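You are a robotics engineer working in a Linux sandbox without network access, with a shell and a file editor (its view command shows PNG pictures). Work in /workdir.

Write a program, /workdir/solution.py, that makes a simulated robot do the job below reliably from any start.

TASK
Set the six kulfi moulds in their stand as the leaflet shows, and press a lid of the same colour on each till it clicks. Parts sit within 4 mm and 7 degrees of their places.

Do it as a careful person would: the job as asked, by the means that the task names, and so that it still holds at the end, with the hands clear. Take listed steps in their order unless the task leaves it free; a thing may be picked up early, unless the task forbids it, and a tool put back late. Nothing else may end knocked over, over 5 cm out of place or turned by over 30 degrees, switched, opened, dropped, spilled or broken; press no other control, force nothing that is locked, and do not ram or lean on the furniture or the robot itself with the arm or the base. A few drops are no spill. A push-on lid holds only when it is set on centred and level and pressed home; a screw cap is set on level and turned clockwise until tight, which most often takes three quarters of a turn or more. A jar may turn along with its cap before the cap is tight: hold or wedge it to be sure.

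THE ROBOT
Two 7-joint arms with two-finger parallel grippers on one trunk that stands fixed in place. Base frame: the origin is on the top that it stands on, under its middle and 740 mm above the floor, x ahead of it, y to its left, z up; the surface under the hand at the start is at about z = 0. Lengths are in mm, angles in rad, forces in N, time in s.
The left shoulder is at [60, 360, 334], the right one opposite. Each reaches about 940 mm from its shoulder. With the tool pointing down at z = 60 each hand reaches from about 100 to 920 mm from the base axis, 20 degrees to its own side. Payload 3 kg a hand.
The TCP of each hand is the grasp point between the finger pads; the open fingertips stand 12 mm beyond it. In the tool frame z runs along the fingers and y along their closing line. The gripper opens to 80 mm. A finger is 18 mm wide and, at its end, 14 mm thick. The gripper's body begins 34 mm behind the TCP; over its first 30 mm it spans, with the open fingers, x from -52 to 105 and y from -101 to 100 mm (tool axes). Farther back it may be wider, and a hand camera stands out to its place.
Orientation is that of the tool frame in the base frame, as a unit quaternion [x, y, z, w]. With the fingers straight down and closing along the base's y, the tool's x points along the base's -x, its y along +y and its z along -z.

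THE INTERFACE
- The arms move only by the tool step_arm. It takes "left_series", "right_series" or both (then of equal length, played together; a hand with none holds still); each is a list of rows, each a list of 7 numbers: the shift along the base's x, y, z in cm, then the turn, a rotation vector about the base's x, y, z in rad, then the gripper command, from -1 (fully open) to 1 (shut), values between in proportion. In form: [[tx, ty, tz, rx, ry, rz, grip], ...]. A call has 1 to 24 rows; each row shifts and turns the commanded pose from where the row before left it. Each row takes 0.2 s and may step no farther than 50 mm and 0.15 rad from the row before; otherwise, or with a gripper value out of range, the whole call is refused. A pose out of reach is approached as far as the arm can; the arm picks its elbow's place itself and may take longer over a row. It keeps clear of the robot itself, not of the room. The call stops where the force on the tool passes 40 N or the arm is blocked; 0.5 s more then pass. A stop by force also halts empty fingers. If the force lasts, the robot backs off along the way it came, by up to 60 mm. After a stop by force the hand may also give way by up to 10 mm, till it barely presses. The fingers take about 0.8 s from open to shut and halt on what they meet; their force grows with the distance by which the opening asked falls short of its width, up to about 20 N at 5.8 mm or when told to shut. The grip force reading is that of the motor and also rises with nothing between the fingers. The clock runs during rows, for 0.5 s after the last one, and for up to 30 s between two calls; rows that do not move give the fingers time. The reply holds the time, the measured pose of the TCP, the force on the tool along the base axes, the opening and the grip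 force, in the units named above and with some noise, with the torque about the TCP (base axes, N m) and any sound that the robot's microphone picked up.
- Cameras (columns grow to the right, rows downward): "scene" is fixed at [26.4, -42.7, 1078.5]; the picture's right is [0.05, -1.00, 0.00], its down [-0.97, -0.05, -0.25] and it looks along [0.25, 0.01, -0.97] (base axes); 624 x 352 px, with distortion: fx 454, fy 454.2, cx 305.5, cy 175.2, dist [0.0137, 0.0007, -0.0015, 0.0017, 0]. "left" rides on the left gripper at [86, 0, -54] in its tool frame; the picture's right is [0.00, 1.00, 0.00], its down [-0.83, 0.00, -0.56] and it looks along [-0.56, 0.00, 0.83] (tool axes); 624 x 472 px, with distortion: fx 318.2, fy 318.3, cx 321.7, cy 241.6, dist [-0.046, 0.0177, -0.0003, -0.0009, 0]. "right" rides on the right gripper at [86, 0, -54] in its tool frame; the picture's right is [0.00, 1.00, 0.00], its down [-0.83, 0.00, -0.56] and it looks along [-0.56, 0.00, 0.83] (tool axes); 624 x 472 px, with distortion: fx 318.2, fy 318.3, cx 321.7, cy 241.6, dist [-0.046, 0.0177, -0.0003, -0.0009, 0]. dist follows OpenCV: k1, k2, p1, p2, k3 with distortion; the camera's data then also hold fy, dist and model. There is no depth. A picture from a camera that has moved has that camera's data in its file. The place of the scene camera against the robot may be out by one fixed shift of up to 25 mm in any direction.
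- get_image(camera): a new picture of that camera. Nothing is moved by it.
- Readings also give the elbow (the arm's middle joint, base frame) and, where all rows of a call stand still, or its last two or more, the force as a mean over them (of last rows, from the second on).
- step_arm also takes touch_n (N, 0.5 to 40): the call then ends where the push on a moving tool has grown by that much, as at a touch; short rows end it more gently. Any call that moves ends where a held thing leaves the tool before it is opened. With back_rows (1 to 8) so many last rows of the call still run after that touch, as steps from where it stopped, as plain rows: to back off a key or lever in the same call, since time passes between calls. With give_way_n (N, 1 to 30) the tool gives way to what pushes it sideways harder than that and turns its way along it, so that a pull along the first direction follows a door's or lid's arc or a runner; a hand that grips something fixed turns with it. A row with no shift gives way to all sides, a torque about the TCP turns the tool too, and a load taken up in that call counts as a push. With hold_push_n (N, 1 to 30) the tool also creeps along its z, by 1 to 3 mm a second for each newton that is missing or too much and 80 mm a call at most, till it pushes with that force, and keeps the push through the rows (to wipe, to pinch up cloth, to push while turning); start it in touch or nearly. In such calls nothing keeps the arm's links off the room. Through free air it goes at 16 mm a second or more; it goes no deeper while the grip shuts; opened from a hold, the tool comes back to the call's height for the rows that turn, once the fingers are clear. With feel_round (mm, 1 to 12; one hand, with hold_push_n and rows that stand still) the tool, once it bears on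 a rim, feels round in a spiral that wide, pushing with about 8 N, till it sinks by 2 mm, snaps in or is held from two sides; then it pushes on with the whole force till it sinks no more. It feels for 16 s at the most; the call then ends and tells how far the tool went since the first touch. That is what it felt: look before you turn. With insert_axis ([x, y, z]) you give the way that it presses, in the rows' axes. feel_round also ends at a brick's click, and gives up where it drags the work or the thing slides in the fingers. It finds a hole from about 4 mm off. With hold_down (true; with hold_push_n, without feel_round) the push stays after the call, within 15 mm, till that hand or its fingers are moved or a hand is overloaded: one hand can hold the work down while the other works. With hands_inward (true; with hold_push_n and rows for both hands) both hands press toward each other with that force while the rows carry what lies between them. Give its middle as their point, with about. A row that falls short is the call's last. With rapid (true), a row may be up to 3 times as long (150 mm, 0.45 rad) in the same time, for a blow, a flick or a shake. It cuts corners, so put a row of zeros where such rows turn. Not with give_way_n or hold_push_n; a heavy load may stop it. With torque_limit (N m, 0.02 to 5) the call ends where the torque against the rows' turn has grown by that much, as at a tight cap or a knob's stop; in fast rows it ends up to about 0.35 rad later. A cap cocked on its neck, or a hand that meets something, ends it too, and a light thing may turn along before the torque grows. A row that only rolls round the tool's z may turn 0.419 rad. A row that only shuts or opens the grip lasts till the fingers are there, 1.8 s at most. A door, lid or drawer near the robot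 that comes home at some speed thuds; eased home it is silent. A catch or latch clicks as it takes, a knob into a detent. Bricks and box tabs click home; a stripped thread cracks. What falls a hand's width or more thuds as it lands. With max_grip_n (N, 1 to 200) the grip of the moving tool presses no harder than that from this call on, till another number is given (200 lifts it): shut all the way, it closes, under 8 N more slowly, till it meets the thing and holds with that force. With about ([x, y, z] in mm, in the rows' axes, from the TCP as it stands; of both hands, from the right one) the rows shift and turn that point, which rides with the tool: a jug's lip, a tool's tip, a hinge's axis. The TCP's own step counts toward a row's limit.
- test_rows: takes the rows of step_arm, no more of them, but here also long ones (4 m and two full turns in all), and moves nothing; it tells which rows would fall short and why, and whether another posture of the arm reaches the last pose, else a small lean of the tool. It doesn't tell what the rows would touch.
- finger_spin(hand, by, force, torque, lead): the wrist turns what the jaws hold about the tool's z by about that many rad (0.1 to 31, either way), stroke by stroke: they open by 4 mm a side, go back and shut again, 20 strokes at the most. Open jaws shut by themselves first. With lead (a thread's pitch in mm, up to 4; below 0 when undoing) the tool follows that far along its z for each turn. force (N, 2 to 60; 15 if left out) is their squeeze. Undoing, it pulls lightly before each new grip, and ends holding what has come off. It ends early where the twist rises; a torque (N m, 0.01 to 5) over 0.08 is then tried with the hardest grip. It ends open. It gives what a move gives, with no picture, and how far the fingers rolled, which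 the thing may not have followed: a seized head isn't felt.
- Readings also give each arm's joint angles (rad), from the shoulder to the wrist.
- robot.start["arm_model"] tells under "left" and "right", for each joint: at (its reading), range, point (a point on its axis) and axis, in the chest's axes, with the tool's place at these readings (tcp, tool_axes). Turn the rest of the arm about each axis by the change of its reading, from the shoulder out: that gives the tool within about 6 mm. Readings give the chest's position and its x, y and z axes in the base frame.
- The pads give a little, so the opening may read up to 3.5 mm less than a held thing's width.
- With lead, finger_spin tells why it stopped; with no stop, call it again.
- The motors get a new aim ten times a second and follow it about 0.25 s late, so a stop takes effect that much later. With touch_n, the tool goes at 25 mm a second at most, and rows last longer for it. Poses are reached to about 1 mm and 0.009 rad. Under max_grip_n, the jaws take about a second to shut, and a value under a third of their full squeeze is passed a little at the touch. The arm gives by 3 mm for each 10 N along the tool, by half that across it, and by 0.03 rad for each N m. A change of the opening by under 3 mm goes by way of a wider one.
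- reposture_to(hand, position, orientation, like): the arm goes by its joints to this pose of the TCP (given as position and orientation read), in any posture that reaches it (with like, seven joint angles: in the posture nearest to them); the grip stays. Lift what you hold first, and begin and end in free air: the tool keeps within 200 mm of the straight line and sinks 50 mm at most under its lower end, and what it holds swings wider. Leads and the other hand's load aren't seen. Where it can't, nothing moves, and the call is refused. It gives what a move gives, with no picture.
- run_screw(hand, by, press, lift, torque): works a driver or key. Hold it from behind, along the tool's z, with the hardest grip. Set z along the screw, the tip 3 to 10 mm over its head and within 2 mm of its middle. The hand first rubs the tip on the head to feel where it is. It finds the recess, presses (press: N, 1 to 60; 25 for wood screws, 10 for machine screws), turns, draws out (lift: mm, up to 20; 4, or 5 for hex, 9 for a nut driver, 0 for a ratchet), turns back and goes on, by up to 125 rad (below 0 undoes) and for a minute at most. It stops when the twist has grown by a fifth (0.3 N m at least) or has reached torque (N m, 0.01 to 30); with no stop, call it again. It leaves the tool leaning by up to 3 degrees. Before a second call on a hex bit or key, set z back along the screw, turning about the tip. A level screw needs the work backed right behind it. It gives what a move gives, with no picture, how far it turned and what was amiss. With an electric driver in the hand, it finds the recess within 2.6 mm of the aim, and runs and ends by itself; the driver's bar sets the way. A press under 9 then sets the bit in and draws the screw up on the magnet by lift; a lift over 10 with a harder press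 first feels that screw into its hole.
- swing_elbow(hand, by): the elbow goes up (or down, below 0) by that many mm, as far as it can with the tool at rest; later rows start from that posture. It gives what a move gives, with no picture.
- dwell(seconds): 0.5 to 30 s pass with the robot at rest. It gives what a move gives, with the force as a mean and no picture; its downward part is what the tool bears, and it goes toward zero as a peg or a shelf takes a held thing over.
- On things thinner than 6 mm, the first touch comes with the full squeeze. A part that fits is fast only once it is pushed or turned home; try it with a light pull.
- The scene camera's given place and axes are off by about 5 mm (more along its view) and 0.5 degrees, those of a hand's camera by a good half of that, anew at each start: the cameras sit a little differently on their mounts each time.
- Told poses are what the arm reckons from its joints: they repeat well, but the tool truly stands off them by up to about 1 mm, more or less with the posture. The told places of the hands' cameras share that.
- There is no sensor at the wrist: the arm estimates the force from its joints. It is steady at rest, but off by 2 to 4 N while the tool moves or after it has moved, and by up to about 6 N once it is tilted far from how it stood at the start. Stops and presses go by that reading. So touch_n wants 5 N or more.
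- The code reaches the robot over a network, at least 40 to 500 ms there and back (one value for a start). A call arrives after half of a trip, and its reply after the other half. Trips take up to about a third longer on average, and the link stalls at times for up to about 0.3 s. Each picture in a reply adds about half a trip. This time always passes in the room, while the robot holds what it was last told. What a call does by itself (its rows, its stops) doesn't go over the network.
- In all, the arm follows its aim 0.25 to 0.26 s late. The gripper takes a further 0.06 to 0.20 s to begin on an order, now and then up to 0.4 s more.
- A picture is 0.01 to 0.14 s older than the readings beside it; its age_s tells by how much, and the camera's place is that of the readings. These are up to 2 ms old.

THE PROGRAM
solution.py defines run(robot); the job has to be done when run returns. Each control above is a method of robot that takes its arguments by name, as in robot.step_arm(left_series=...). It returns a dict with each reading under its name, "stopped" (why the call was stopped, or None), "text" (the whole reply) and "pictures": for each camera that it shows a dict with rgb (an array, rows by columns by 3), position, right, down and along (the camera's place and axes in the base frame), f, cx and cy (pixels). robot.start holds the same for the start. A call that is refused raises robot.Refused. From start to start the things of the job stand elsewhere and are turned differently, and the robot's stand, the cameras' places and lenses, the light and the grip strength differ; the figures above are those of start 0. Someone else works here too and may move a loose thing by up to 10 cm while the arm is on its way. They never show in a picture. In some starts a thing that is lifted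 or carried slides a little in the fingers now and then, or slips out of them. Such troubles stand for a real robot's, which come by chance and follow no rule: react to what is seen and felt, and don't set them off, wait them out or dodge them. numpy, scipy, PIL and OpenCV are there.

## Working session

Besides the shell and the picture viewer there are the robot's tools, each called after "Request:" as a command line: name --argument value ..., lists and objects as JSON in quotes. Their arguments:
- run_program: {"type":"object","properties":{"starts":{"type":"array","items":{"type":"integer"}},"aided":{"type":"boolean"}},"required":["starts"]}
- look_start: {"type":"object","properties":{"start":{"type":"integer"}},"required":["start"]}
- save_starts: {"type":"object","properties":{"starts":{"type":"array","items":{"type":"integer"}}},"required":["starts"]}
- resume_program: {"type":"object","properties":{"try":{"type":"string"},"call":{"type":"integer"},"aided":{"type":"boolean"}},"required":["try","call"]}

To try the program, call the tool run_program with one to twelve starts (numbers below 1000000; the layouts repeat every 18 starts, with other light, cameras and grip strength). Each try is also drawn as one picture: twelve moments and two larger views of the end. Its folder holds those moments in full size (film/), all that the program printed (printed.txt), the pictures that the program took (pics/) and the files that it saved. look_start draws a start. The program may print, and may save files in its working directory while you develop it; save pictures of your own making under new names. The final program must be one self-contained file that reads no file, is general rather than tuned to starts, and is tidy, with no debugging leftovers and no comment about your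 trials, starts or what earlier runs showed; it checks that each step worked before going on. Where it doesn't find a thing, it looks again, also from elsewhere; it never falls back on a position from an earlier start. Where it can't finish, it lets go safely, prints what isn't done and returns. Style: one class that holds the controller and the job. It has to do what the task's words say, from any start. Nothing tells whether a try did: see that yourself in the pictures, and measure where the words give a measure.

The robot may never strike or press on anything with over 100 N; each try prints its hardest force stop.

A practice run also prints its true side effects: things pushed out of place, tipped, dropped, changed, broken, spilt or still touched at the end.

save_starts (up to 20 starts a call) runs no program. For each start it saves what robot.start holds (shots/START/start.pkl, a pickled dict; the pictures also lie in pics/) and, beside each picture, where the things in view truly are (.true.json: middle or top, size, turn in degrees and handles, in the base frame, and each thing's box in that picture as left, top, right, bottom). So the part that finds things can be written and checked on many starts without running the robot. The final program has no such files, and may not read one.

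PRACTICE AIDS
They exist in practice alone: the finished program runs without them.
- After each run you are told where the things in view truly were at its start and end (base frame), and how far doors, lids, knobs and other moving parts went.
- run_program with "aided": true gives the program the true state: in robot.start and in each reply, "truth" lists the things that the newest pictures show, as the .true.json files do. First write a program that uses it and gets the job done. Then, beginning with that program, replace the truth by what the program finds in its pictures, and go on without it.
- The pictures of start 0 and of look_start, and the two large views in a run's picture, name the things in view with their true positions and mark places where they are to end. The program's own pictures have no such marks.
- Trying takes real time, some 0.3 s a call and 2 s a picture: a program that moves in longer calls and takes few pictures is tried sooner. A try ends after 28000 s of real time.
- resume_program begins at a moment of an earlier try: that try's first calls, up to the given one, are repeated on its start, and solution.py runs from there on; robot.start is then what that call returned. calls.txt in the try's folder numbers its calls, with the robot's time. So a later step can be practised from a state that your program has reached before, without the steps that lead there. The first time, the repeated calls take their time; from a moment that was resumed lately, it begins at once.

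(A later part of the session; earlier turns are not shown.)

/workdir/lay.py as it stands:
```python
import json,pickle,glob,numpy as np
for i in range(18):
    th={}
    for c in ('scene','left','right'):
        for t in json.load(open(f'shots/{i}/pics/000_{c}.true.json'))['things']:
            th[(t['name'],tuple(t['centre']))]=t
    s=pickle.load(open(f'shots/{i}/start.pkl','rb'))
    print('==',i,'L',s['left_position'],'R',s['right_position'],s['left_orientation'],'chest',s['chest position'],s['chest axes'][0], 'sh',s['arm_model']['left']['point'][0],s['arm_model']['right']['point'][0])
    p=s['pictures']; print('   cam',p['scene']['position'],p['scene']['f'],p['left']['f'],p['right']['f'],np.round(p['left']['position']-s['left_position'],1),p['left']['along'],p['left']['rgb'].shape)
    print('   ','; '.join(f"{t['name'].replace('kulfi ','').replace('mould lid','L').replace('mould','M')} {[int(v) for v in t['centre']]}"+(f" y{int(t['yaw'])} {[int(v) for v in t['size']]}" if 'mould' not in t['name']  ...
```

```bash
cd /workdir; sed -i "s/int(t\['yaw'\])/int(t.get('yaw',0))/; s/for v in t\['size'\]/for v in t.get('size',[])/" lay.py; python3 lay.py
```

```text
== 0 L [613.7, 289.8, 256.0] R [576.8, -248.4, 328.0] [-0.002, 1.0, 0.0, 0.001] chest [0.1, -0.1, 333.9] [1.0, 0.0004, 0.0] sh [60.0, 360.0, 0.0] [60.0, -360.0, 0.0]
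   cam [  26.4  -42.7 1078.5] 454.0 318.2 318.2 [-86.7   0.   55.1] [ 0.5634  0.0013 -0.8262] (472, 624, 3)
    pink L [241, -303, 8]; pink L [364, -434, 8]; green L [535, -271, 8]; green L [365, -253, 12]; yellow L [571, -349, 8]; yellow L [211, -183, 8]; pink M [319, 196, 43]; pink M [401, 275, 43]; green M [342, 342, 43]; green M [221, 291, 39]; yellow M [318, 275, 43]; yellow M [501, 396, 39]; stand [319, 2, 23] y47 [224, 148, 46]; stone mortar [700, -440, 45] y-90 [130, 127, 90]; leaflet [615, -3, 133] y-102 [420, 193, 265]; small black tray [360, 275, 7] y-90 [250, 180, 13]
== 1 L [570.1, 356.6, 323.8] R [621.0, -151.5, 326.3] [0.0, 1.0, 0.0, 0.0] chest [0.0, -0.0, 333.8] [1.0, 0.0, 0.0] sh [60.0, 360.0, 0.0] [60.0, -360.0, 0.0]
   cam [   5.2   31.7 1047.9] 408.2 318.2 318.2 [-85.2  -0.3  54.9] [ 0.5616  0.0017 -0.8274] (472, 624, 3)
    pink L [213, -102, 8]; pink L [575, -278, 8]; green L [225, -312, 8]; green L [382, -254, 12]; yellow L [402, -357, 12]; yellow L [222, -185, 8]; pink M [211, 99, 39]; pink M [216, 246, 39]; green M [370, 325, 43]; green M [405, 219, 43]; yellow M [215, 383, 39]; yellow M [501, 288, 39]; stand [389, 16, 23] y-91 [224, 148, 46]; yellow dishcloth [490, 556, 18] y0 []; leaflet [583, 28, 133] y-88 [420, 193, 265]; small black tray [360, 275, 7] y-90 [250, 180, 13]
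== 2 L [681.1, 158.3, 275.3] R [498.2, -344.7, 251.7] [-0.001, 1.0, 0.0, 0.0] chest [0.1, 0.0, 333.9] [1.0, 0.0004, 0.0] sh [60.0, 360.0, 0.0] [60.0, -360.0, 0.0]
   cam [  91.2   23.  1030.8] 355.5 318.2 318.2 [-86.   -0.4  54.7] [ 5.615e-01  2.000e-04 -8.275e-01] (472, 624, 3)
    pink L [521, -314, 8]; pink L [409, -228, 12]; green L [311, -378, 12]; green L [212, -354, 8]; yellow L [388, -420, 12]; yellow L [195, -139, 8]; pink M [204, 5, 39]; pink M [320, 146, 43]; green M [498, 334, 39]; green M [499, 207, 39]; yellow M [388, 252, 43]; yellow M [318, 304, 43]; stand [365, -44, 23] y-85 [224, 148, 46]; stone mortar [700, -490, 45] y-90 [130, 127, 90]; leaflet [652, -40, 133] y-93 [420, 193, 265]; small grey tray [360, -325, 7] y-90 [250, 180, 13]
== 3 L [633.3, 80.3, 305.4] R [401.2, -360.6, 292.4] [0.0, 1.0, 0.0, 0.0] chest [-0.1, -0.0, 334.1] [1.0, 0.0, 0.0] sh [60.0, 360.0, 0.0] [60.0, -360.0, 0.0]
   cam [ 195.1 -909.9  415.2] 463.6 318.2 318.2 [-85.4   0.2  55.2] [ 0.5629  0.002  -0.8265] (472, 624, 3)
    pink L [412, -323, 12]; pink L [441, -35, 8]; green L [436, -126, 8]; green L [222, -326, 8]; yellow L [481, -406, 8]; yellow L [379, -399, 12]; pink M [322, 131, 43]; pink M [383, 249, 43]; green M [504, 336, 39]; green M [401, 154, 43]; yellow M [214, 106, 39]; yellow M [230, 238, 39]; stand [262, -57, 23] y-1 [224, 148, 46]; leaflet [641, -98, 133] y-84 [420, 193, 265]; teal t-shirt [369, -618, 32] y0 []; small grey tray [360, -325, 7] y-90 [250, 180, 13]
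== 4 L [618.0, 325.0, 310.7] R [536.4, -203.8, 265.8] [0.0, 1.0, 0.0, 0.0] chest [-0.1, 0.1, 334.0] [1.0, 0.0004, 0.0] sh [60.0, 360.0, 0.0] [60.0, -360.0, 0.0]
   cam [  10.1 -997.7  386. ] 472.6 318.2 318.2 [-87.2   0.1  55.4] [ 0.5631 -0.     -0.8264] (472, 624, 3)
    pink L [231, -251, 8]; pink L [392, -318, 12]; green L [361, -471, 12]; green L [228, -377, 8]; yellow L [582, -477, 8]; yellow L [220, -96, 8]; pink M [494, 287, 39]; pink M [213, 134, 39]; green M [435, 364, 39]; green M [408, 190, 43]; yellow M [319, 175, 43]; yellow M [227, 288, 39]; stand [392, -102, 23] y-87 [224, 148, 46]; yellow dishcloth [490, 456, 18] y0 []; leaflet [620, -142, 133] y-94 [420, 193, 265]; small grey tray [360, -375, 7] y-90 [250, 180, 13]
== 5 L [554.9, 75.0, 324.0] R [499.7, -449.1, 273.8] [0.0, 1.0, 0.001, 0.0] chest [-0.0, 0.2, 334.1] [1.0, 0.0004, 0.0] sh [60.0, 360.0, 0.0] [60.0, -360.0, 0.0]
   cam [ -28.8 -972.7  390.5] 428.6 318.2 318.2 [-86.8   0.3  54.9] [ 0.5615  0.001  -0.8275] (472, 624, 3)
    pink L [588, -435, 8]; pink L [213, -512, 8]; green L [212, -226, 8]; green L [215, -319, 8]; yellow L [419, -312, 12]; yellow L [312, -423, 12]; pink M [213, 104, 39]; pink M [503, 236, 39]; green M [388, 154, 43]; green M [222, 195, 39]; yellow M [247, -14, 39]; yellow M [319, 254, 43]; stand [374, -117, 23] y-87 [224, 148, 46]; stone mortar [700, -540, 45] y-90 [130, 127, 90]; leaflet [635, -88, 133] y-84 [420, 193, 265]; small grey tray [360, -375, 7] y-90 [250, 180, 13]
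== 6 L [609.8, 14.0, 301.4] R [470.7, -452.7, 351.0] [-0.001, 1.0, 0.001, 0.0] chest [0.1, 0.1, 333.9] [1.0, 0.0004, 0.0] sh [60.0, 360.0, 0.0] [60.0, -360.0, 0.0]
   cam [ -76.7   20.4 1382.9] 472.6 318.2 318.2 [-87.   -0.8  55. ] [ 5.620e-01  7.000e-04 -8.272e-01] (472, 624, 3)
    lid [690, -690, 126] y-90 [115, 115, 27]; pink L [221, -201, 8]; pink L [403, -384, 12]; green L [491, -369, 8]; green L [376, -303, 12]; yellow L [225, -403, 8]; yellow L [225, -316, 8]; pink M [198, -89, 39]; pink M [498, 231, 39]; green M [327, 259, 43]; green M [320, 153, 43]; yellow M [388, 183, 43]; yellow M [225, 274, 39]; stand [360, -100, 23] y-90 [224, 148, 46]; leaflet [646, -159, 133] y-92 [420, 193, 265]; small grey tray [371, -383, 7] y-90 [250, 180, 13]
== 7 L [493.2, 224.7, 322.6] R [475.3, -225.4, 303.0] [-0.001, 1.0, 0.0, 0.0] chest [-0.0, -0.0, 334.0] [1.0, 0.0004, 0.0] sh [60.0, 360.0, 0.0] [60.0, -360.0, 0.0]
   cam [ 4.8500e+01 -8.0000e-01  1.0241e+03] 369.9 318.2 318.2 [-87.    0.5  55. ] [ 5.620e-01  7.000e-04 -8.271e-01] (472, 624, 3)
    pink L [619, -237, 8]; pink L [519, -366, 8]; green L [216, -404, 8]; green L [364, -123, 8]; yellow L [354, -370, 12]; yellow L [343, -280, 12]; pink M [319, 196, 43]; pink M [502, 335, 39]; green M [401, 354, 43]; green M [451, -2, 39]; yellow M [219, 276, 39]; yellow M [381, 269, 43]; stand [264, 11, 23] y172 [224, 148, 46]; leaflet [608, 43, 133] y-89 [420, 193, 265]; small black tray [360, 275, 7] y-90 [250, 180, 13]; small grey tray [360, -275, 7] y-90 [250, 180, 13]
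== 8 L [593.2, 139.0, 257.2] R [551.2, -263.6, 274.0] [0.0, 1.0, 0.0, 0.001] chest [0.2, -0.0, 333.9] [1.0, 0.0004, 0.0] sh [60.0, 360.0, 0.0] [60.0, -360.0, 0.0]
   cam [-117.9  -12.3 1095.7] 472.6 318.2 318.2 [-86.2  -0.7  54.8] [ 5.634e-01  7.000e-04 -8.262e-01] (472, 624, 3)
    pink L [234, -253, 8]; pink L [236, -352, 8]; green L [362, -342, 12]; green L [281, -431, 8]; yellow L [519, -464, 8]; yellow L [541, -318, 8]; pink M [210, 15, 39]; pink M [223, 391, 39]; green M [215, 133, 39]; green M [358, 198, 43]; yellow M [384, 303, 43]; yellow M [502, 399, 39]; stand [387, -6, 23] y-84 [224, 148, 46]; stone mortar [700, -440, 45] y-90 [130, 127, 90]; leaflet [644, 44, 133] y-87 [420, 193, 265]; small grey tray [360, -275, 7] y-90 [250, 180, 13]
== 9 L [596.4, 294.1, 325.7] R [556.9, -123.3, 295.3] [0.0, 1.0, 0.0, 0.0] chest [0.1, 0.1, 333.9] [1.0, 0.0, 0.0] sh [60.0, 360.0, 0.0] [60.0, -360.0, 0.0]
   cam [  -2.1  -38.7 1107.6] 472.6 318.2 318.2 [-86.    0.8  54.8] [ 5.619e-01 -3.000e-04 -8.273e-01] (472, 624, 3)
    pink L [567, -239, 8]; pink L [413, -84, 12]; green L [217, -189, 8]; green L [237, -102, 8]; yellow L [549, -354, 8]; yellow L [215, -325, 8]; pink M [416, 179, 39]; pink M [435, 410, 43]; green M [225, 474, 39]; green M [363, 391, 43]; yellow M [486, 24, 39]; yellow M [348, 486, 43]; stand [257, 108, 23] y-80 [224, 148, 46]; stone mortar [700, -340, 45] y-90 [130, 127, 90]; leaflet [641, 103, 133] y-93 [420, 193, 265]; small grey tray [360, -175, 7] y-90 [250, 180, 13]
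== 10 L [604.9, 125.1, 258.0] R [496.3, -328.8, 321.9] [-0.001, 1.0, 0.0, 0.0] chest [-0.0, -0.2, 334.2] [1.0, 0.0004, 0.0] sh [60.0, 360.0, 0.0] [60.0, -360.0, 0.0]
   cam [  97.8 -982.9  386.3] 472.6 318.2 318.2 [-87.1   0.   55.2] [ 5.622e-01  7.000e-04 -8.270e-01] (472, 624, 3)
    pink L [357, -427, 12]; pink L [579, -435, 8]; green L [477, -259, 8]; green L [222, -285, 8]; yellow L [438, -143, 8]; yellow L [317, -290, 12]; pink M [501, 169, 39]; pink M [222, 243, 39]; green M [400, 106, 43]; green M [226, 125, 39]; yellow M [319, 175, 43]; yellow M [319, 254, 43]; stand [254, -127, 23] y161 [224, 148, 46]; leaflet [638, -118, 133] y-83 [420, 193, 265]; small black tray [360, 175, 7] y-90 [250, 180, 13]; small grey tray [360, -375, 7] y-90 [250, 180, 13]
== 11 L [553.0, 84.2, 351.9] R [469.0, -403.3, 328.7] [0.0, 1.0, 0.0, 0.0] chest [0.1, -0.0, 334.0] [1.0, 0.0004, 0.0] sh [60.0, 360.0, 0.0] [60.0, -360.0, 0.0]
   cam [ 170.9 -939.5  373.4] 420.7 318.2 318.2 [-86.6   0.7  55. ] [ 5.643e-01 -4.000e-04 -8.256e-01] (472, 624, 3)
    pink L [494, -326, 8]; pink L [403, -243, 12]; green L [318, -243, 12]; green L [217, -340, 8]; yellow L [353, -328, 12]; yellow L [354, -480, 8]; pink M [319, 146, 43]; pink M [401, 300, 43]; green M [501, 296, 39]; green M [401, 146, 43]; yellow M [217, 241, 39]; yellow M [382, 215, 43]; stand [354, -63, 23] y27 [224, 148, 46]; stone mortar [700, -490, 45] y-90 [130, 127, 90]; leaflet [641, -6, 133] y-84 [420, 193, 265]; small grey tray [360, -325, 7] y-90 [250, 180, 13]
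== 12 L [606.7, 242.1, 330.3] R [531.4, -166.6, 250.4] [0.001, 1.0, 0.001, 0.0] chest [-0.1, -0.1, 334.2] [1.0, 0.0, 0.0] sh [60.0, 360.0, 0.0] [60.0, -360.0, 0.0]
   cam [  45.5   89.1 1102.7] 472.6 318.2 318.2 [-85.9   0.8  54.9] [ 0.5616  0.0012 -0.8274] (472, 624, 3)
    pink L [210, -255, 8]; pink L [208, -89, 8]; green L [372, -179, 12]; green L [523, -386, 8]; yellow L [242, -358, 8]; yellow L [356, -288, 12]; pink M [371, 205, 43]; pink M [226, 248, 39]; green M [401, 354, 43]; green M [220, 141, 39]; yellow M [319, 275, 43]; yellow M [501, 377, 39]; stand [388, 6, 23] y-82 [224, 148, 46]; stone mortar [700, -440, 45] y-90 [130, 127, 90]; leaflet [633, -102, 133] y-89 [420, 193, 265]; small grey tray [360, -275, 7] y-90 [250, 180, 13]
== 13 L [646.8, 179.9, 263.2] R [549.4, -300.5, 312.9] [0.0, 1.0, 0.0, 0.0] chest [0.1, 0.0, 333.9] [1.0, 0.0, 0.0] sh [60.0, 360.0, 0.0] [60.0, -360.0, 0.0]
   cam [  26.6 -931.9  416.7] 463.5 318.2 318.2 [-86.6  -0.7  55. ] [ 0.5635 -0.0015 -0.826 ] (472, 624, 3)
    lid [690, -590, 126] y-90 [115, 115, 27]; pink L [228, -319, 8]; pink L [413, -183, 12]; green L [214, -145, 8]; green L [234, -412, 8]; yellow L [567, -428, 8]; yellow L [366, -270, 12]; pink M [316, 221, 43]; pink M [401, 275, 43]; green M [401, 354, 43]; green M [504, 326, 39]; yellow M [181, 77, 39]; stand [358, -7, 23] y-95 [224, 148, 46]; stone mortar [700, -440, 45] y-90 [130, 127, 90]; leaflet [660, -9, 133] y-88 [420, 193, 265]; small grey tray [360, -275, 7] y-90 [250, 180, 13]
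== 14 L [648.8, 177.0, 322.8] R [549.4, -409.4, 279.0] [0.0, 1.0, 0.0, 0.0] chest [0.1, -0.0, 334.1] [1.0, 0.0, 0.0] sh [60.0, 360.0, 0.0] [60.0, -360.0, 0.0]
   cam [ 137.5 -958.   463.8] 472.6 318.2 318.2 [-86.6  -0.4  55.3] [ 5.631e-01  4.000e-04 -8.264e-01] (472, 624, 3)
    pink L [402, -375, 12]; pink L [402, -293, 12]; green L [549, -485, 8]; green L [230, -322, 8]; yellow L [402, -457, 12]; yellow L [224, -232, 8]; pink M [319, 96, 43]; pink M [401, 175, 43]; green M [507, 286, 39]; green M [401, 96, 43]; yellow M [499, 203, 39]; yellow M [319, 254, 43]; stand [351, -82, 23] y-2 [224, 148, 46]; stone mortar [700, -540, 45] y-90 [130, 127, 90]; leaflet [627, -54, 133] y-87 [420, 193, 265]; small grey tray [360, -375, 7] y-90 [250, 180, 13]
== 15 L [573.9, 48.4, 340.8] R [487.8, -450.0, 307.8] [0.0, 1.0, 0.0, 0.0] chest [-0.1, 0.2, 334.2] [1.0, 0.0004, 0.0] sh [60.0, 360.0, 0.0] [60.0, -360.0, 0.0]
   cam [  -34.  -1002.3   510.7] 472.6 318.2 318.2 [-86.6   0.3  54.9] [ 5.618e-01 -1.000e-04 -8.273e-01] (472, 624, 3)
    pink L [422, -376, 12]; pink L [305, -427, 12]; green L [416, -285, 12]; green L [533, -544, 8]; yellow L [327, -341, 12]; yellow L [589, -387, 8]; pink M [181, -156, 39]; pink M [501, 168, 39]; green M [215, 103, 39]; green M [407, 98, 43]; yellow M [331, 126, 43]; yellow M [409, 186, 43]; stand [373, -94, 23] y-99 [224, 148, 46]; stone mortar [700, -540, 45] y-90 [130, 127, 90]; leaflet [612, -94, 133] y-85 [420, 193, 265]; small grey tray [360, -375, 7] y-90 [250, 180, 13]
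== 16 L [496.0, 214.0, 337.4] R [616.8, -205.2, 308.1] [0.0, 1.0, 0.0, 0.0] chest [0.0, -0.0, 334.1] [1.0, 0.0, 0.0] sh [60.0, 360.0, 0.0] [60.0, -360.0, 0.0]
   cam [ 32.  705.4 780.3] 399.0 318.2 318.2 [-86.   1.  55.] [ 5.622e-01 -2.000e-04 -8.270e-01] (472, 624, 3)
    lid [690, -490, 126] y-90 [115, 115, 27]; pink L [440, -331, 8]; pink L [402, -93, 12]; green L [385, -164, 12]; green L [516, -235, 8]; yellow L [372, -253, 12]; yellow L [229, -326, 8]; pink M [464, 169, 39]; pink M [344, 319, 43]; green M [407, 421, 43]; green M [222, 486, 39]; yellow M [492, 397, 39]; yellow M [318, 441, 43]; stand [284, 89, 23] y149 [224, 148, 46]; stone mortar [700, -340, 45] y-90 [130, 127, 90]; leaflet [619, 127, 133] y-94 [420, 193, 265]
== 17 L [556.1, 61.6, 311.9] R [439.3, -317.0, 282.7] [0.0, 1.0, 0.0, 0.0] chest [-0.1, 0.0, 333.9] [1.0, 0.0, 0.0] sh [60.0, 360.0, 0.0] [60.0, -360.0, 0.0]
   cam [ -32.6  -41.2 1034.9] 472.6 318.2 318.2 [-85.7  -0.5  55.2] [ 0.5622 -0.0014 -0.827 ] (472, 624, 3)
    pink L [331, -421, 12]; pink L [567, -346, 8]; green L [403, -240, 12]; green L [220, -190, 8]; yellow L [214, -396, 8]; yellow L [318, -262, 12]; pink M [228, 34, 39]; pink M [391, 310, 43]; green M [516, 317, 39]; green M [495, 229, 39]; yellow M [387, 188, 43]; yellow M [319, 304, 43]; stand [381, -29, 23] y-89 [224, 148, 46]; stone mortar [700, -490, 45] y-90 [130, 127, 90]; leaflet [588, -74, 133] y-85 [420, 193, 265]; small grey tray [360, -325, 7] y-90 [250, 180, 13]
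```

View /workdir/runs/002_start3/pics/000_scene.png

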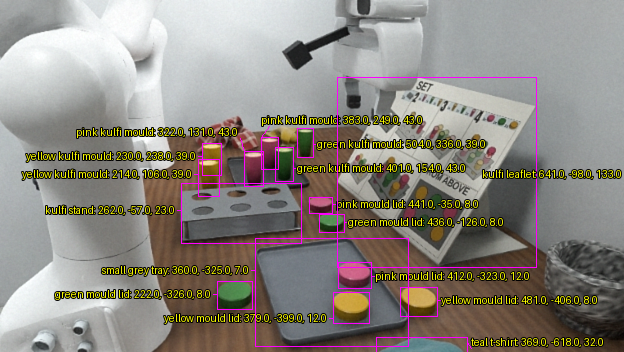

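```bash
cd /workdir; cat > base.py <<'E'
import numpy as np, cv2, pickle, json
from scipy.spatial.transform import Rotation as Rot
DOWN=np.diag([-1.,1,-1])
def tool(yaw,pitch=0.):
    return Rot.from_euler('z',yaw).as_matrix()@DOWN@Rot.from_euler('y',pitch).as_matrix()
class B:
    def __init__(s,robot):
        s.r=robot; s.last=robot.start; s.g={'left':-1,'right':-1}; s.n=0
    def pose(s,h):
        return np.array(s.last[h+'_position'],float),Rot.from_quat(s.last[h+'_orientation']).as_matrix()
    def rows(s,h,p,R,step=45,g=None,frm=None):
        p0,R0=frm or s.pose(h); d=np.array(p,float)-p0; rv=Rot.from_matrix(R@R0.T).as_rotvec()
        n=max(1,int(np.ceil(max(np.linalg.norm(d)/step,np.linalg.norm(rv)/0.14))))
        if g is not None: s.g[h]=g
        return [[*(d/n/10),*(rv/n),s.g[h]]]*n
    def go(s,h,p,R,step=45,g=None,**k):
        rows=s.rows(h,p,R,step,g)
        for i in range(0,len(rows),24):
            s.last=s.r.step_arm(**{h+'_series':[list(map(float,r)) for r in rows[i:i+24]]},**k)
            if s.last['stopped']: print('STOP',s.last['stopped']); break
        return s.last
    def grip(s,h,g,n=1,**k):
        s.g[h]=g
        s.last=s.r.step_arm(**{h+'_series':[[0,0,0,0,0,0,g]]*n},**k); return s.last
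    def pic(s,c,name):
        r=s.r.get_image(camera=c); p=r['pictures'][c]
        pickle.dump(r,open(f'{name}.pkl','wb'))
        cv2.imwrite(f'{name}.png',p['rgb'][...,::-1]); return r
E
cat base.py > solution.py; cat >> solution.py <<'E'
import time
def run(robot):
    b=B(robot)
    print(robot.start.get('truth'))
    t=time.time()
    r=b.go('left',[420,200,330],tool(0)); print(r['text'],r.keys(),r['pictures'].keys(),time.time()-t)
    t=time.time()
    r=b.go('left',[430,20,260],tool(-0.2,-0.45)); print(r['text'],time.time()-t)
    t=time.time()
    r=b.pic('left','leaf');print(r['text'],r.keys(),time.time()-t)
    b.go('left',[300,0,330],tool(0,0.5)); b.pic('left','top1')
    b.go('left',[320,0,130],tool(0,0)); b.pic('left','top2')
    b.go('left',[320,0,130],tool(0,0.55)); b.pic('left','top3'); b.pic('scene','sc3')
    b.go('left',[350,270,200],tool(0,0)); b.pic('left','m1')
    for (x,y) in [(300,360),(260,360),(215,383),(222,486),(221,291),(216,246),(210,130),(181,77),(181,-156)]:
        for yaw in (0,-0.8,0.8,-1.57,1.57):
            p0,R0=b.pose('left')
            rv=Rot.from_matrix(tool(yaw)@R0.T).as_rotvec()
            rows=[[(x-p0[0])/10,(y-p0[1])/10,-2,*rv,-1],[0,0,-11.5,0,0,0,-1]]
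            t=time.time()
            r=robot.test_rows(left_series=[list(map(float,q)) for q in rows])
            print(x,y,yaw,r['text'],round(time.time()-t,2))
    print(r)
E
```

```text
(no output)
```

Request:
run_program --starts '[0]' --aided true

```text
start 0: the program ran to its end; ended at 39 s after 57 calls; force stops 0; side effects: none; picture: runs/003_start0/film.png
truly, at the start (base frame, mm): kulfi stand middle [319.0, 2.0, 23.0], turned 47.0 degrees; yellow kulfi mould middle [318.0, 275.0, 43.0], turned 90.0 degrees; green kulfi mould middle [342.0, 342.0, 43.0], turned 140.0 degrees; pink kulfi mould middle [319.0, 196.0, 43.0], turned 90.0 degrees; pink kulfi mould middle [401.0, 275.0, 43.0], turned 90.0 degrees; green kulfi mould middle [221.0, 291.0, 39.0], turned 15.0 degrees; yellow kulfi mould middle [501.0, 396.0, 39.0], turned 105.0 degrees; yellow mould lid middle [571.0, -349.0, 8.0], turned -152.0 degrees; green mould lid middle [535.0, -271.0, 8.0], turned -93.0 degrees; pink mould lid middle [241.0, -303.0, 8.0], turned -11.0 degrees; pink mould lid middle [364.0, -434.0, 8.0], turned 90.0 degrees; green mould lid middle [365.0, -253.0, 12.0], turned -84.0 degrees; yellow mould lid middle [211.0, -183.0, 8.0], turned -158.0 degrees; kulfi leaflet middle [615.0, -3.0, 133.0], turned -102.0 degrees; small black tray middle [360.0, 275.0, 7.0], turned -90.0 degrees; stone mortar middle [700.0, -440.0, 45.0], turned -90.0 degrees
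truly, at the end (base frame, mm): kulfi stand middle [319.0, 2.0, 23.0], turned 47.0 degrees; yellow kulfi mould middle [318.0, 275.0, 43.0], turned 90.0 degrees; green kulfi mould middle [342.0, 342.0, 43.0], turned 140.0 degrees; pink kulfi mould middle [319.0, 196.0, 43.0], turned 90.0 degrees; pink kulfi mould middle [401.0, 275.0, 43.0], turned 90.0 degrees; green kulfi mould middle [221.0, 291.0, 39.0], turned 15.0 degrees; yellow kulfi mould middle [501.0, 396.0, 39.0], turned 105.0 degrees; yellow mould lid middle [571.0, -349.0, 8.0], turned -152.0 degrees; green mould lid middle [535.0, -271.0, 8.0], turned -93.0 degrees; pink mould lid middle [241.0, -303.0, 8.0], turned -11.0 degrees; pink mould lid middle [364.0, -434.0, 8.0], turned 90.0 degrees; green mould lid middle [365.0, -253.0, 12.0], turned -84.0 degrees; yellow mould lid middle [211.0, -183.0, 8.0], turned -158.0 degrees; small black tray middle [360.0, 275.0, 7.0], turned -90.0 degrees; red checked cloth middle [301.0, 570.0, 24.0], its own corners [[383.0, 573.0, 1.0], [331.0, 473.0, 1.0], [215.0, 457.0, 18.0], [347.0, 616.0, 1.0]], 21% lying open; kulfi leaflet middle [615.0, -3.0, 133.0], turned -102.0 degrees
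other posture of the arm reaches the last pose)", 'truth': [{'name': 'kulfi stand', 'centre': [319.0, 2.0, 23.0], 'size': [224.0, 148.0, 46.0], 'yaw': 47.0, 'tilt': 0, 'foot_top_z': [0.0, 46.0]}, {'name': 'yellow kulfi mould', 'centre': [318.0, 275.0, 43.0], 'size': [45.0, 45.0, 78.0], 'yaw': 90.0, 'tilt': 0, 'foot_top_z': [4.0, 82.0]}, {'name': 'green kulfi mould', 'centre': [342.0, 342.0, 43.0], 'size': [45.0, 45.0, 78.0], 'yaw': 140.0, 'tilt': 0, 'foot_top_z': [4.0, 82.0]}, {'name': 'pink kulfi mould', 'centre': [319.0, 196.0, 43.0], 'size': [45.0, 45.0, 78.0], 'yaw': 90.0, 'tilt': 0, 'foot_top_z': [4.0, 82.0]}, {'name': 'pink kulfi mould', 'centre': [401.0, 275.0, 43.0], 'size': [45.0, 45.0, 78.0], 'yaw': 90.0, 'tilt': 0, 'foot_top_z': [4.0, 82.0]}, {'name': 'green kulfi mould', 'centre': [221.0, 291.0, 39.0], 'size': [45.0, 45.0, 78.0], 'yaw': 15.0, 'tilt': 0, 'foot_top_z': [0.0, 78.0]}, {'name': 'yellow kulfi mould', 'centre': [501.0, 396.0, 39.0], 'size': [45.0, 45.0, 78.0], 'yaw': 105.0, 'tilt': 0, 'foot_top_z': [0.0, 78.0]}, {'name': 'yellow mould lid', 'centre': [571.0, -349.0, 8.0], 'size': [51.0, 51.0, 16.0], 'yaw': -152.0, 'tilt': 0, 'foot_top_z': [0.0, 17.0]}, {'name': 'green mould lid', 'centre': [535.0, -271.0, 8.0], 'size': [51.0, 51.0, 16.0], 'yaw': -93.0, 'tilt': 0, 'foot_top_z': [0.0, 17.0]}, {'name': 'pink mould lid', 'centre': [241.0, -303.0, 8.0], 'size': [51.0, 51.0, 16.0], 'yaw': -11.0, 'tilt': 0, 'foot_top_z': [0.0, 17.0]}, {'name': 'pink mould lid', 'centre': [364.0, -434.0, 8.0], 'size': [51.0, 51.0, 16.0], 'yaw': 90.0, 'tilt': 0, 'foot_top_z': [0.0, 17.0]}, {'name': 'green mould lid', 'centre': [365.0, -253.0, 12.0], 'size': [51.0, 51.0, 16.0], 'yaw': -84.0, 'tilt': 0, 'foot_top_z': [4.0, 21.0]}, {'name': 'yellow mould lid', 'centre': [211.0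, -183.0, 8.0], 'size': [51.0, 51.0, 16.0], 'yaw': -158.0, 'tilt': 0, 'foot_top_z': [0.0, 17.0]}, {'name': 'small black tray', 'centre': [360.0, 275.0, 7.0], 'size': [250.0, 180.0, 13.0], 'yaw': -90.0, 'tilt': 0, 'foot_top_z': [0.0, 13.0]}, {'name': 'red checked cloth', 'centre': [301.0, 570.0, 24.0], 'corners': [[204.0, 597.0, 19.0], [205.0, 466.0, 11.0], [382.0, 485.0, 8.0], [327.0, 666.0, 1.0]], 'top_z': 75.0, 'own_corners': [[383.0, 573.0, 1.0], [331.0, 473.0, 1.0], [215.0, 457.0, 18.0], [347.0, 616.0, 1.0]], 'lies_open': 0.21}, {'name': 'kulfi leaflet', 'centre': [615.0, -3.0, 133.0], 'size': [420.0, 193.0, 265.0], 'yaw': -102.0, 'tilt': 0, 'foot_top_z': [0.0, 265.0]}], 'pictures': {}}
```

```bash
cd /workdir/runs/003_start0; ls . pics film; cut -c1-420 printed.txt | head -150; cat calls.txt | head -20
```

```text
.:
calls.txt
film
film.png
leaf.pkl
leaf.png
m1.pkl
m1.png
pics
printed.txt
sc3.pkl
sc3.png
solution.py
top1.pkl
top1.png
top2.pkl
top2.png
top3.pkl
top3.png

film:
00_0s.png
01_7s.png
02_7s.png
03_12s.png
04_14s.png
05_19s.png
06_19s.png
07_24s.png
08_29s.png
09_35s.png
10_35s.png
11_39s.png

pics:
000_left.json
000_left.png
000_right.json
000_right.png
000_scene.json
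000_scene.png
003_left.json
003_left.png
006_left.json
006_left.png
008_left.json
008_left.png
011_left.json
011_left.png
012_scene.json
012_scene.png
014_left.json
014_left.png
[{'name': 'kulfi stand', 'centre': [319.0, 2.0, 23.0], 'size': [224.0, 148.0, 46.0], 'yaw': 47.0, 'tilt': 0, 'foot_top_z': [0.0, 46.0]}, {'name': 'yellow kulfi mould', 'centre': [318.0, 275.0, 43.0], 'size': [45.0, 45.0, 78.0], 'yaw': 90.0, 'tilt': 0, 'foot_top_z': [4.0, 82.0]}, {'name': 'green kulfi mould', 'centre': [342.0, 342.0, 43.0], 'size': [45.0, 45.0, 78.0], 'yaw': 140.0, 'tilt': 0, 'foot_top_z': [4.0, 82.0]
time_s: 2.0
left_position: [420.1, 199.8, 330.0]
left_orientation: [0.002, 1.0, 0.0, 0.003]
left_force: [-1.2, 1.2, 1.1]
left_ft_torque: [-0.21, -0.22, 0.03]
left_finger_gap: 80.0
left_finger_force: 0.1
left_joint angles: [0.22, -0.48, 0.187, 2.553, 0.096, 1.058, 0.335]
left_elbow: [-16.0, 361.0, 651.9]
right_position: [576.7, -248.4, 327.9]
right_orientation: [-0.002, 1.0, 0.001, 0.0]
right_force: [-0.5, -1.6, -0.8]
right_ft_torque: [0.16, -0.01, 0.04]
right_finger_gap: 80.0
right_finger_force: 0.1
right_joint angles: [0.103, -0.052, 0.108, 2.143, 0.009, 1.051, 0.202]
right_elbow: [124.0, -344.2, 654.1]
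left joints allow a turn about the tool's z of: [4.887, -2.269]
chest position: [0.1, -0.1, 333.9]
chest axes: [[1.0, 0.0001, 0.0], [-0.0001, 1.0, 0.0], [0.0, 0.0, 1.0]] dict_keys(['stopped', 'text', 'time_s', 'left_position', 'left_orientation', 'left_force', 'left_ft_torque', 'left_finger_gap', 'left_finger_force', 'left_joint angles', 'left_elbow', 'right_position', 'right_orientation', 'right_force', 'right_ft_torque', 'right_finger_gap', 'right_finger_force', 'right_joint angles', 'right_elbow', "left joints 
time_s: 4.0
left_position: [429.3, 19.1, 259.8]
left_orientation: [0.096, 0.971, -0.02, 0.217]
left_force: [-2.7, 0.0, -1.2]
left_ft_torque: [-0.31, -0.34, 0.0]
left_finger_gap: 80.0
left_finger_force: 0.1
left_joint angles: [0.105, -0.188, 0.661, 2.573, -0.349, 0.37, 0.887]
left_elbow: [59.2, 309.0, 657.0]
right_position: [576.8, -248.4, 327.9]
right_orientation: [-0.002, 1.0, 0.001, 0.001]
right_force: [-0.7, -1.4, -0.8]
right_ft_torque: [0.05, -0.05, 0.15]
right_finger_gap: 80.0
right_finger_force: 0.0
right_joint angles: [0.103, -0.052, 0.108, 2.143, 0.009, 1.049, 0.204]
right_elbow: [124.0, -344.2, 654.1]
left joints allow a turn about the tool's z of: [4.712, -2.094]
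chest position: [0.1, -0.1, 333.9]
chest axes: [[1.0, 0.0, 0.0], [0.0, 1.0, 0.0], [0.0, 0.0, 1.0]] 1.305690050125122
taken dict_keys(['stopped', 'text', 'taken', 'truth', 'pictures']) 1.3446285724639893
300 360 0 left hand would fall short: row 1, 2 (row 1: the arm would meet the robot's body; short by 35.0 mm and 0.0 rad; another posture of the arm reaches the last pose) 0.62
300 360 -0.8 left hand would fall short: row 1, 2 (row 1: the arm would meet the robot's body; short by 35.0 mm and 0.279 rad; another posture of the arm reaches the last pose) 0.46
300 360 0.8 left hand would fall short: row 1, 2 (row 1: the arm would meet the robot's body; short by 35.0 mm and 0.279 rad; another posture of the arm reaches the last pose) 0.55
300 360 -1.57 left hand would fall short: row 1, 2 (row 1: the arm would meet the robot's body; short by 35.0 mm and 0.541 rad; another posture of the arm reaches the last pose) 0.75
300 360 1.57 left hand would fall short: row 1, 2 (row 1: the arm would meet the robot's body; short by 34.0 mm and 0.506 rad; another posture of the arm reaches the last pose) 1.37
260 360 0 left hand would fall short: row 1, 2 (row 1: the arm would meet the robot's body; short by 68.0 mm and 0.0 rad; no clear posture reaches the last pose from here; it does with the tool turned by [-0.192, 0.192, 0.0] rad about the base axes) 0.39
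260 360 -0.8 left hand would fall short: row 1, 2 (row 1: the arm would meet the robot's body; short by 68.0 mm and 0.419 rad; another posture of the arm reaches the last pose) 0.46
260 360 0.8 left hand would fall short: row 1, 2 (row 1: the arm would meet the robot's body; short by 67.0 mm and 0.419 rad; another posture of the arm reaches the last pose) 0.42
260 360 -1.57 left hand would fall short: row 1, 2 (row 1: the arm would meet the robot's body; short by 68.0 mm and 0.82 rad; no clear posture reaches the last pose from here; it does with the tool turned by [0.0, 0.262, 0.0] rad about the base axes) 0.52
260 360 1.57 left hand would fall short: row 1, 2 (row 1: the arm would meet the robot's body; short by 67.0 mm and 0.82 rad; no clear posture reaches the last pose from here; it does with the tool turned by [-0.192, 0.192, 0.0] rad about the base axes) 0.63
215 383 0 left hand would fall short: row 1, 2 (row 1: the arm would meet the robot's body; short by 119.0 mm and 0.0 rad; no clear posture reaches the last pose from here; it does with the tool turned by [0.0, 0.524, 0.0] rad about the base axes) 0.49
215 383 -0.8 left hand would fall short: row 1, 2 (row 1: joint 4 at its end (1 is at the shoulder); short by 119.0 mm and 0.541 rad; no clear posture reaches the last pose from here) 0.48
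215 383 0.8 left hand would fall short: row 1, 2 (row 1: joint 4 at its end (1 is at the shoulder); short by 119.0 mm and 0.541 rad; no clear posture reaches the last pose from here; it does with the tool turned by [-0.367, 0.367, 0.0] rad about the base axes) 0.61
215 383 -1.57 left hand would fall short: row 1, 2 (row 1: the arm would meet the robot's body; short by 119.0 mm and 1.065 rad; no clear posture reaches the last pose from here) 0.61
215 383 1.57 left hand would fall short: row 1, 2 (row 1: the arm would meet the robot's body; short by 118.0 mm and 1.047 rad; no clear posture reaches the last pose from here) 0.66
222 486 0 left hand would fall short: row 1, 2 (row 1: the arm would meet the robot's body; short by 182.0 mm and 0.0 rad; another posture of the arm reaches the last pose) 1.22
222 486 -0.8 left hand would fall short: row 1, 2 (row 1: the arm would meet the robot's body; short by 182.0 mm and 0.593 rad; another posture of the arm reaches the last pose) 0.52
222 486 0.8 left hand would fall short: row 1, 2 (row 1: the arm would meet the robot's body; short by 182.0 mm and 0.576 rad; no clear posture reaches the last pose from here; it does with the tool turned by [-0.262, 0.0, 0.0] rad about the base axes) 0.5
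222 486 -1.57 left hand would fall short: row 1, 2 (row 1: the arm would meet the robot's body; short by 182.0 mm and 1.152 rad; another posture of the arm reaches the last pose) 0.56
222 486 1.57 left hand would fall short: row 1, 2 (row 1: the arm would meet the robot's body; short by 182.0 mm and 1.134 rad; another posture of the arm reaches the last pose) 0.59
221 291 0 left hand would fall short: row 1, 2 (row 1: the arm would meet the robot's body; short by 80.0 mm and 0.0 rad; no clear posture reaches the last pose from here; it does with the tool turned by [0.0, 0.524, 0.0] rad about the base axes) 0.46
221 291 -0.8 left hand would fall short: row 1, 2 (row 1: the arm would meet the robot's body; short by 80.0 mm and 0.489 rad; no clear posture reaches the last pose from here; it does with the tool turned by [-0.367, 0.384, 0.0] rad about the base axes) 0.6
221 291 0.8 left hand would fall short: row 1, 2 (row 1: the arm would meet the robot's body; short by 80.0 mm and 0.489 rad; no clear posture reaches the last pose from here; it does with the tool turned by [0.0, 0.524, 0.0] rad about the base axes) 0.47
221 291 -1.57 left hand would fall short: row 1, 2 (row 1: the arm would meet the robot's body; short by 78.0 mm and 0.925 rad; no clear posture reaches the last pose from here; it does with the tool turned by [0.0, 0.524, 0.0] rad about the base axes) 0.58
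221 291 1.57 left hand would fall short: row 1, 2 (row 1: the arm would meet the robot's body; short by 77.0 mm and 0.925 rad; no clear posture reaches the last pose from here; it does with the tool turned by [0.0, 0.524, 0.0] rad about the base axes) 0.6
216 246 0 left hand would fall short: row 1, 2 (row 1: joint 2, 4 at its end (1 is at the shoulder); short by 70.0 mm and 0.0 rad; another posture of the arm reaches the last pose) 0.96
216 246 -0.8 left hand would fall short: row 1, 2 (row 1: joint 2, 4 at its end (1 is at the shoulder); short by 70.0 mm and 0.401 rad; no clear posture reaches the last pose from here; it does with the tool turned by [0.0, 0.262, 0.0] rad about the base axes) 0.42
216 246 0.8 left hand would fall short: row 1, 2 (row 1: joint 2, 4 at its end (1 is at the shoulder); short by 70.0 mm and 0.401 rad; no clear posture reaches the last pose from here; it does with the tool turned by [0.0, 0.262, 0.0] rad about the base axes) 0.36
216 246 -1.57 left hand would fall short: row 1, 2 (row 1: joint 2, 4 at its end (1 is at the shoulder); short by 71.0 mm and 0.803 rad; another posture of the arm reaches the last pose) 0.47
216 246 1.57 left hand would fall short: row 1, 2 (row 1: joint 2, 4 at its end (1 is at the shoulder); short by 70.0 mm and 0.785 rad; another posture of the arm reaches the last pose) 0.6
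210 130 0 every row is in reach 0.35
210 130 -0.8 every row is in reach 0.34
210 130 0.8 every row is in reach 0.33
210 130 -1.57 every row is in reach 0.48
210 130 1.57 every row is in reach 0.35
181 77 0 every row is in reach 0.34
181 77 -0.8 every row is in reach 0.95
181 77 0.8 every row is in reach 0.41
181 77 -1.57 every row is in reach 0.41
181 77 1.57 every row is in reach 0.43
181 -156 0 every row is in reach 0.4
181 -156 -0.8 every row is in reach 0.41
181 -156 0.8 every row is in reach 0.46
181 -156 -1.57 every row is in reach 0.34
181 -156 1.57 left hand would fall short: row 1, 2 (row 1: the arm would meet the robot's body; short by 42.0 mm and 0.14 rad; another posture of the arm reaches the last pose) 0.65
{'stopped': None, 'text': "left hand would fall short: row 1, 2 (row 1: the arm would meet the robot's body; short by 42.0 mm and 0.14 rad; another posture of the arm reaches the last pose)", 'left hand would fall short': "row 1, 2 (row 1: the arm would meet the robot's body; short by 42.0 mm and 0.14 rad; another posture of the arm reaches the last pose)", 'truth': [{'name': 'kulfi stand', 'centre': [319.0, 2.0, 23.
1 2.0 s step_arm
2 4.0 s step_arm
3 4.5 s get_image
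4 7.2 s step_arm
5 7.6 s get_image
6 9.9 s step_arm
7 10.4 s get_image
8 12.4 s step_arm
9 12.9 s get_image
10 13.7 s get_image
11 16.2 s step_arm
12 16.7 s get_image
13 17.4 s test_rows
14 17.9 s test_rows
15 18.4 s test_rows
16 18.9 s test_rows
17 19.3 s test_rows
18 19.7 s test_rows
19 20.2 s test_rows
20 20.6 s test_rows
```

View /workdir/runs/003_start0/film.png

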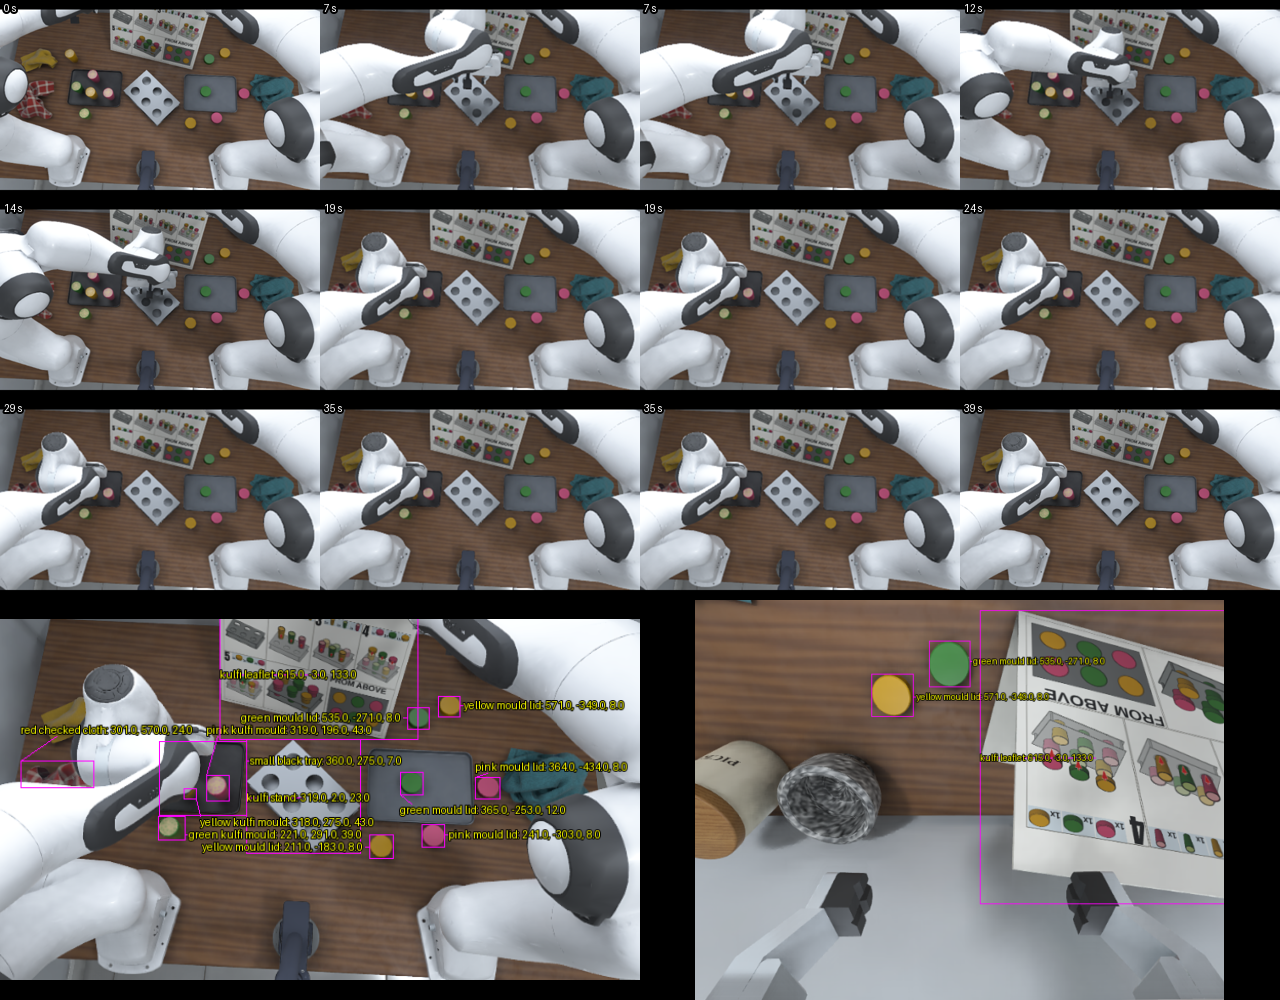

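```bash
cd /workdir/runs/003_start0; python3 -c "
import cv2,numpy as np
l=cv2.imread('leaf.png')[::-1,::-1]
cv2.imwrite('/workdir/v/a.png',cv2.resize(l,None,fx=2.2,fy=2.2,interpolation=cv2.INTER_CUBIC))
cv2.imwrite('/workdir/v/b.png',np.vstack([np.hstack([cv2.imread(n+'.png') for n in r]) for r in (('top1','top2'),('top3','m1'))]))
"
```

```text
(no output)
```

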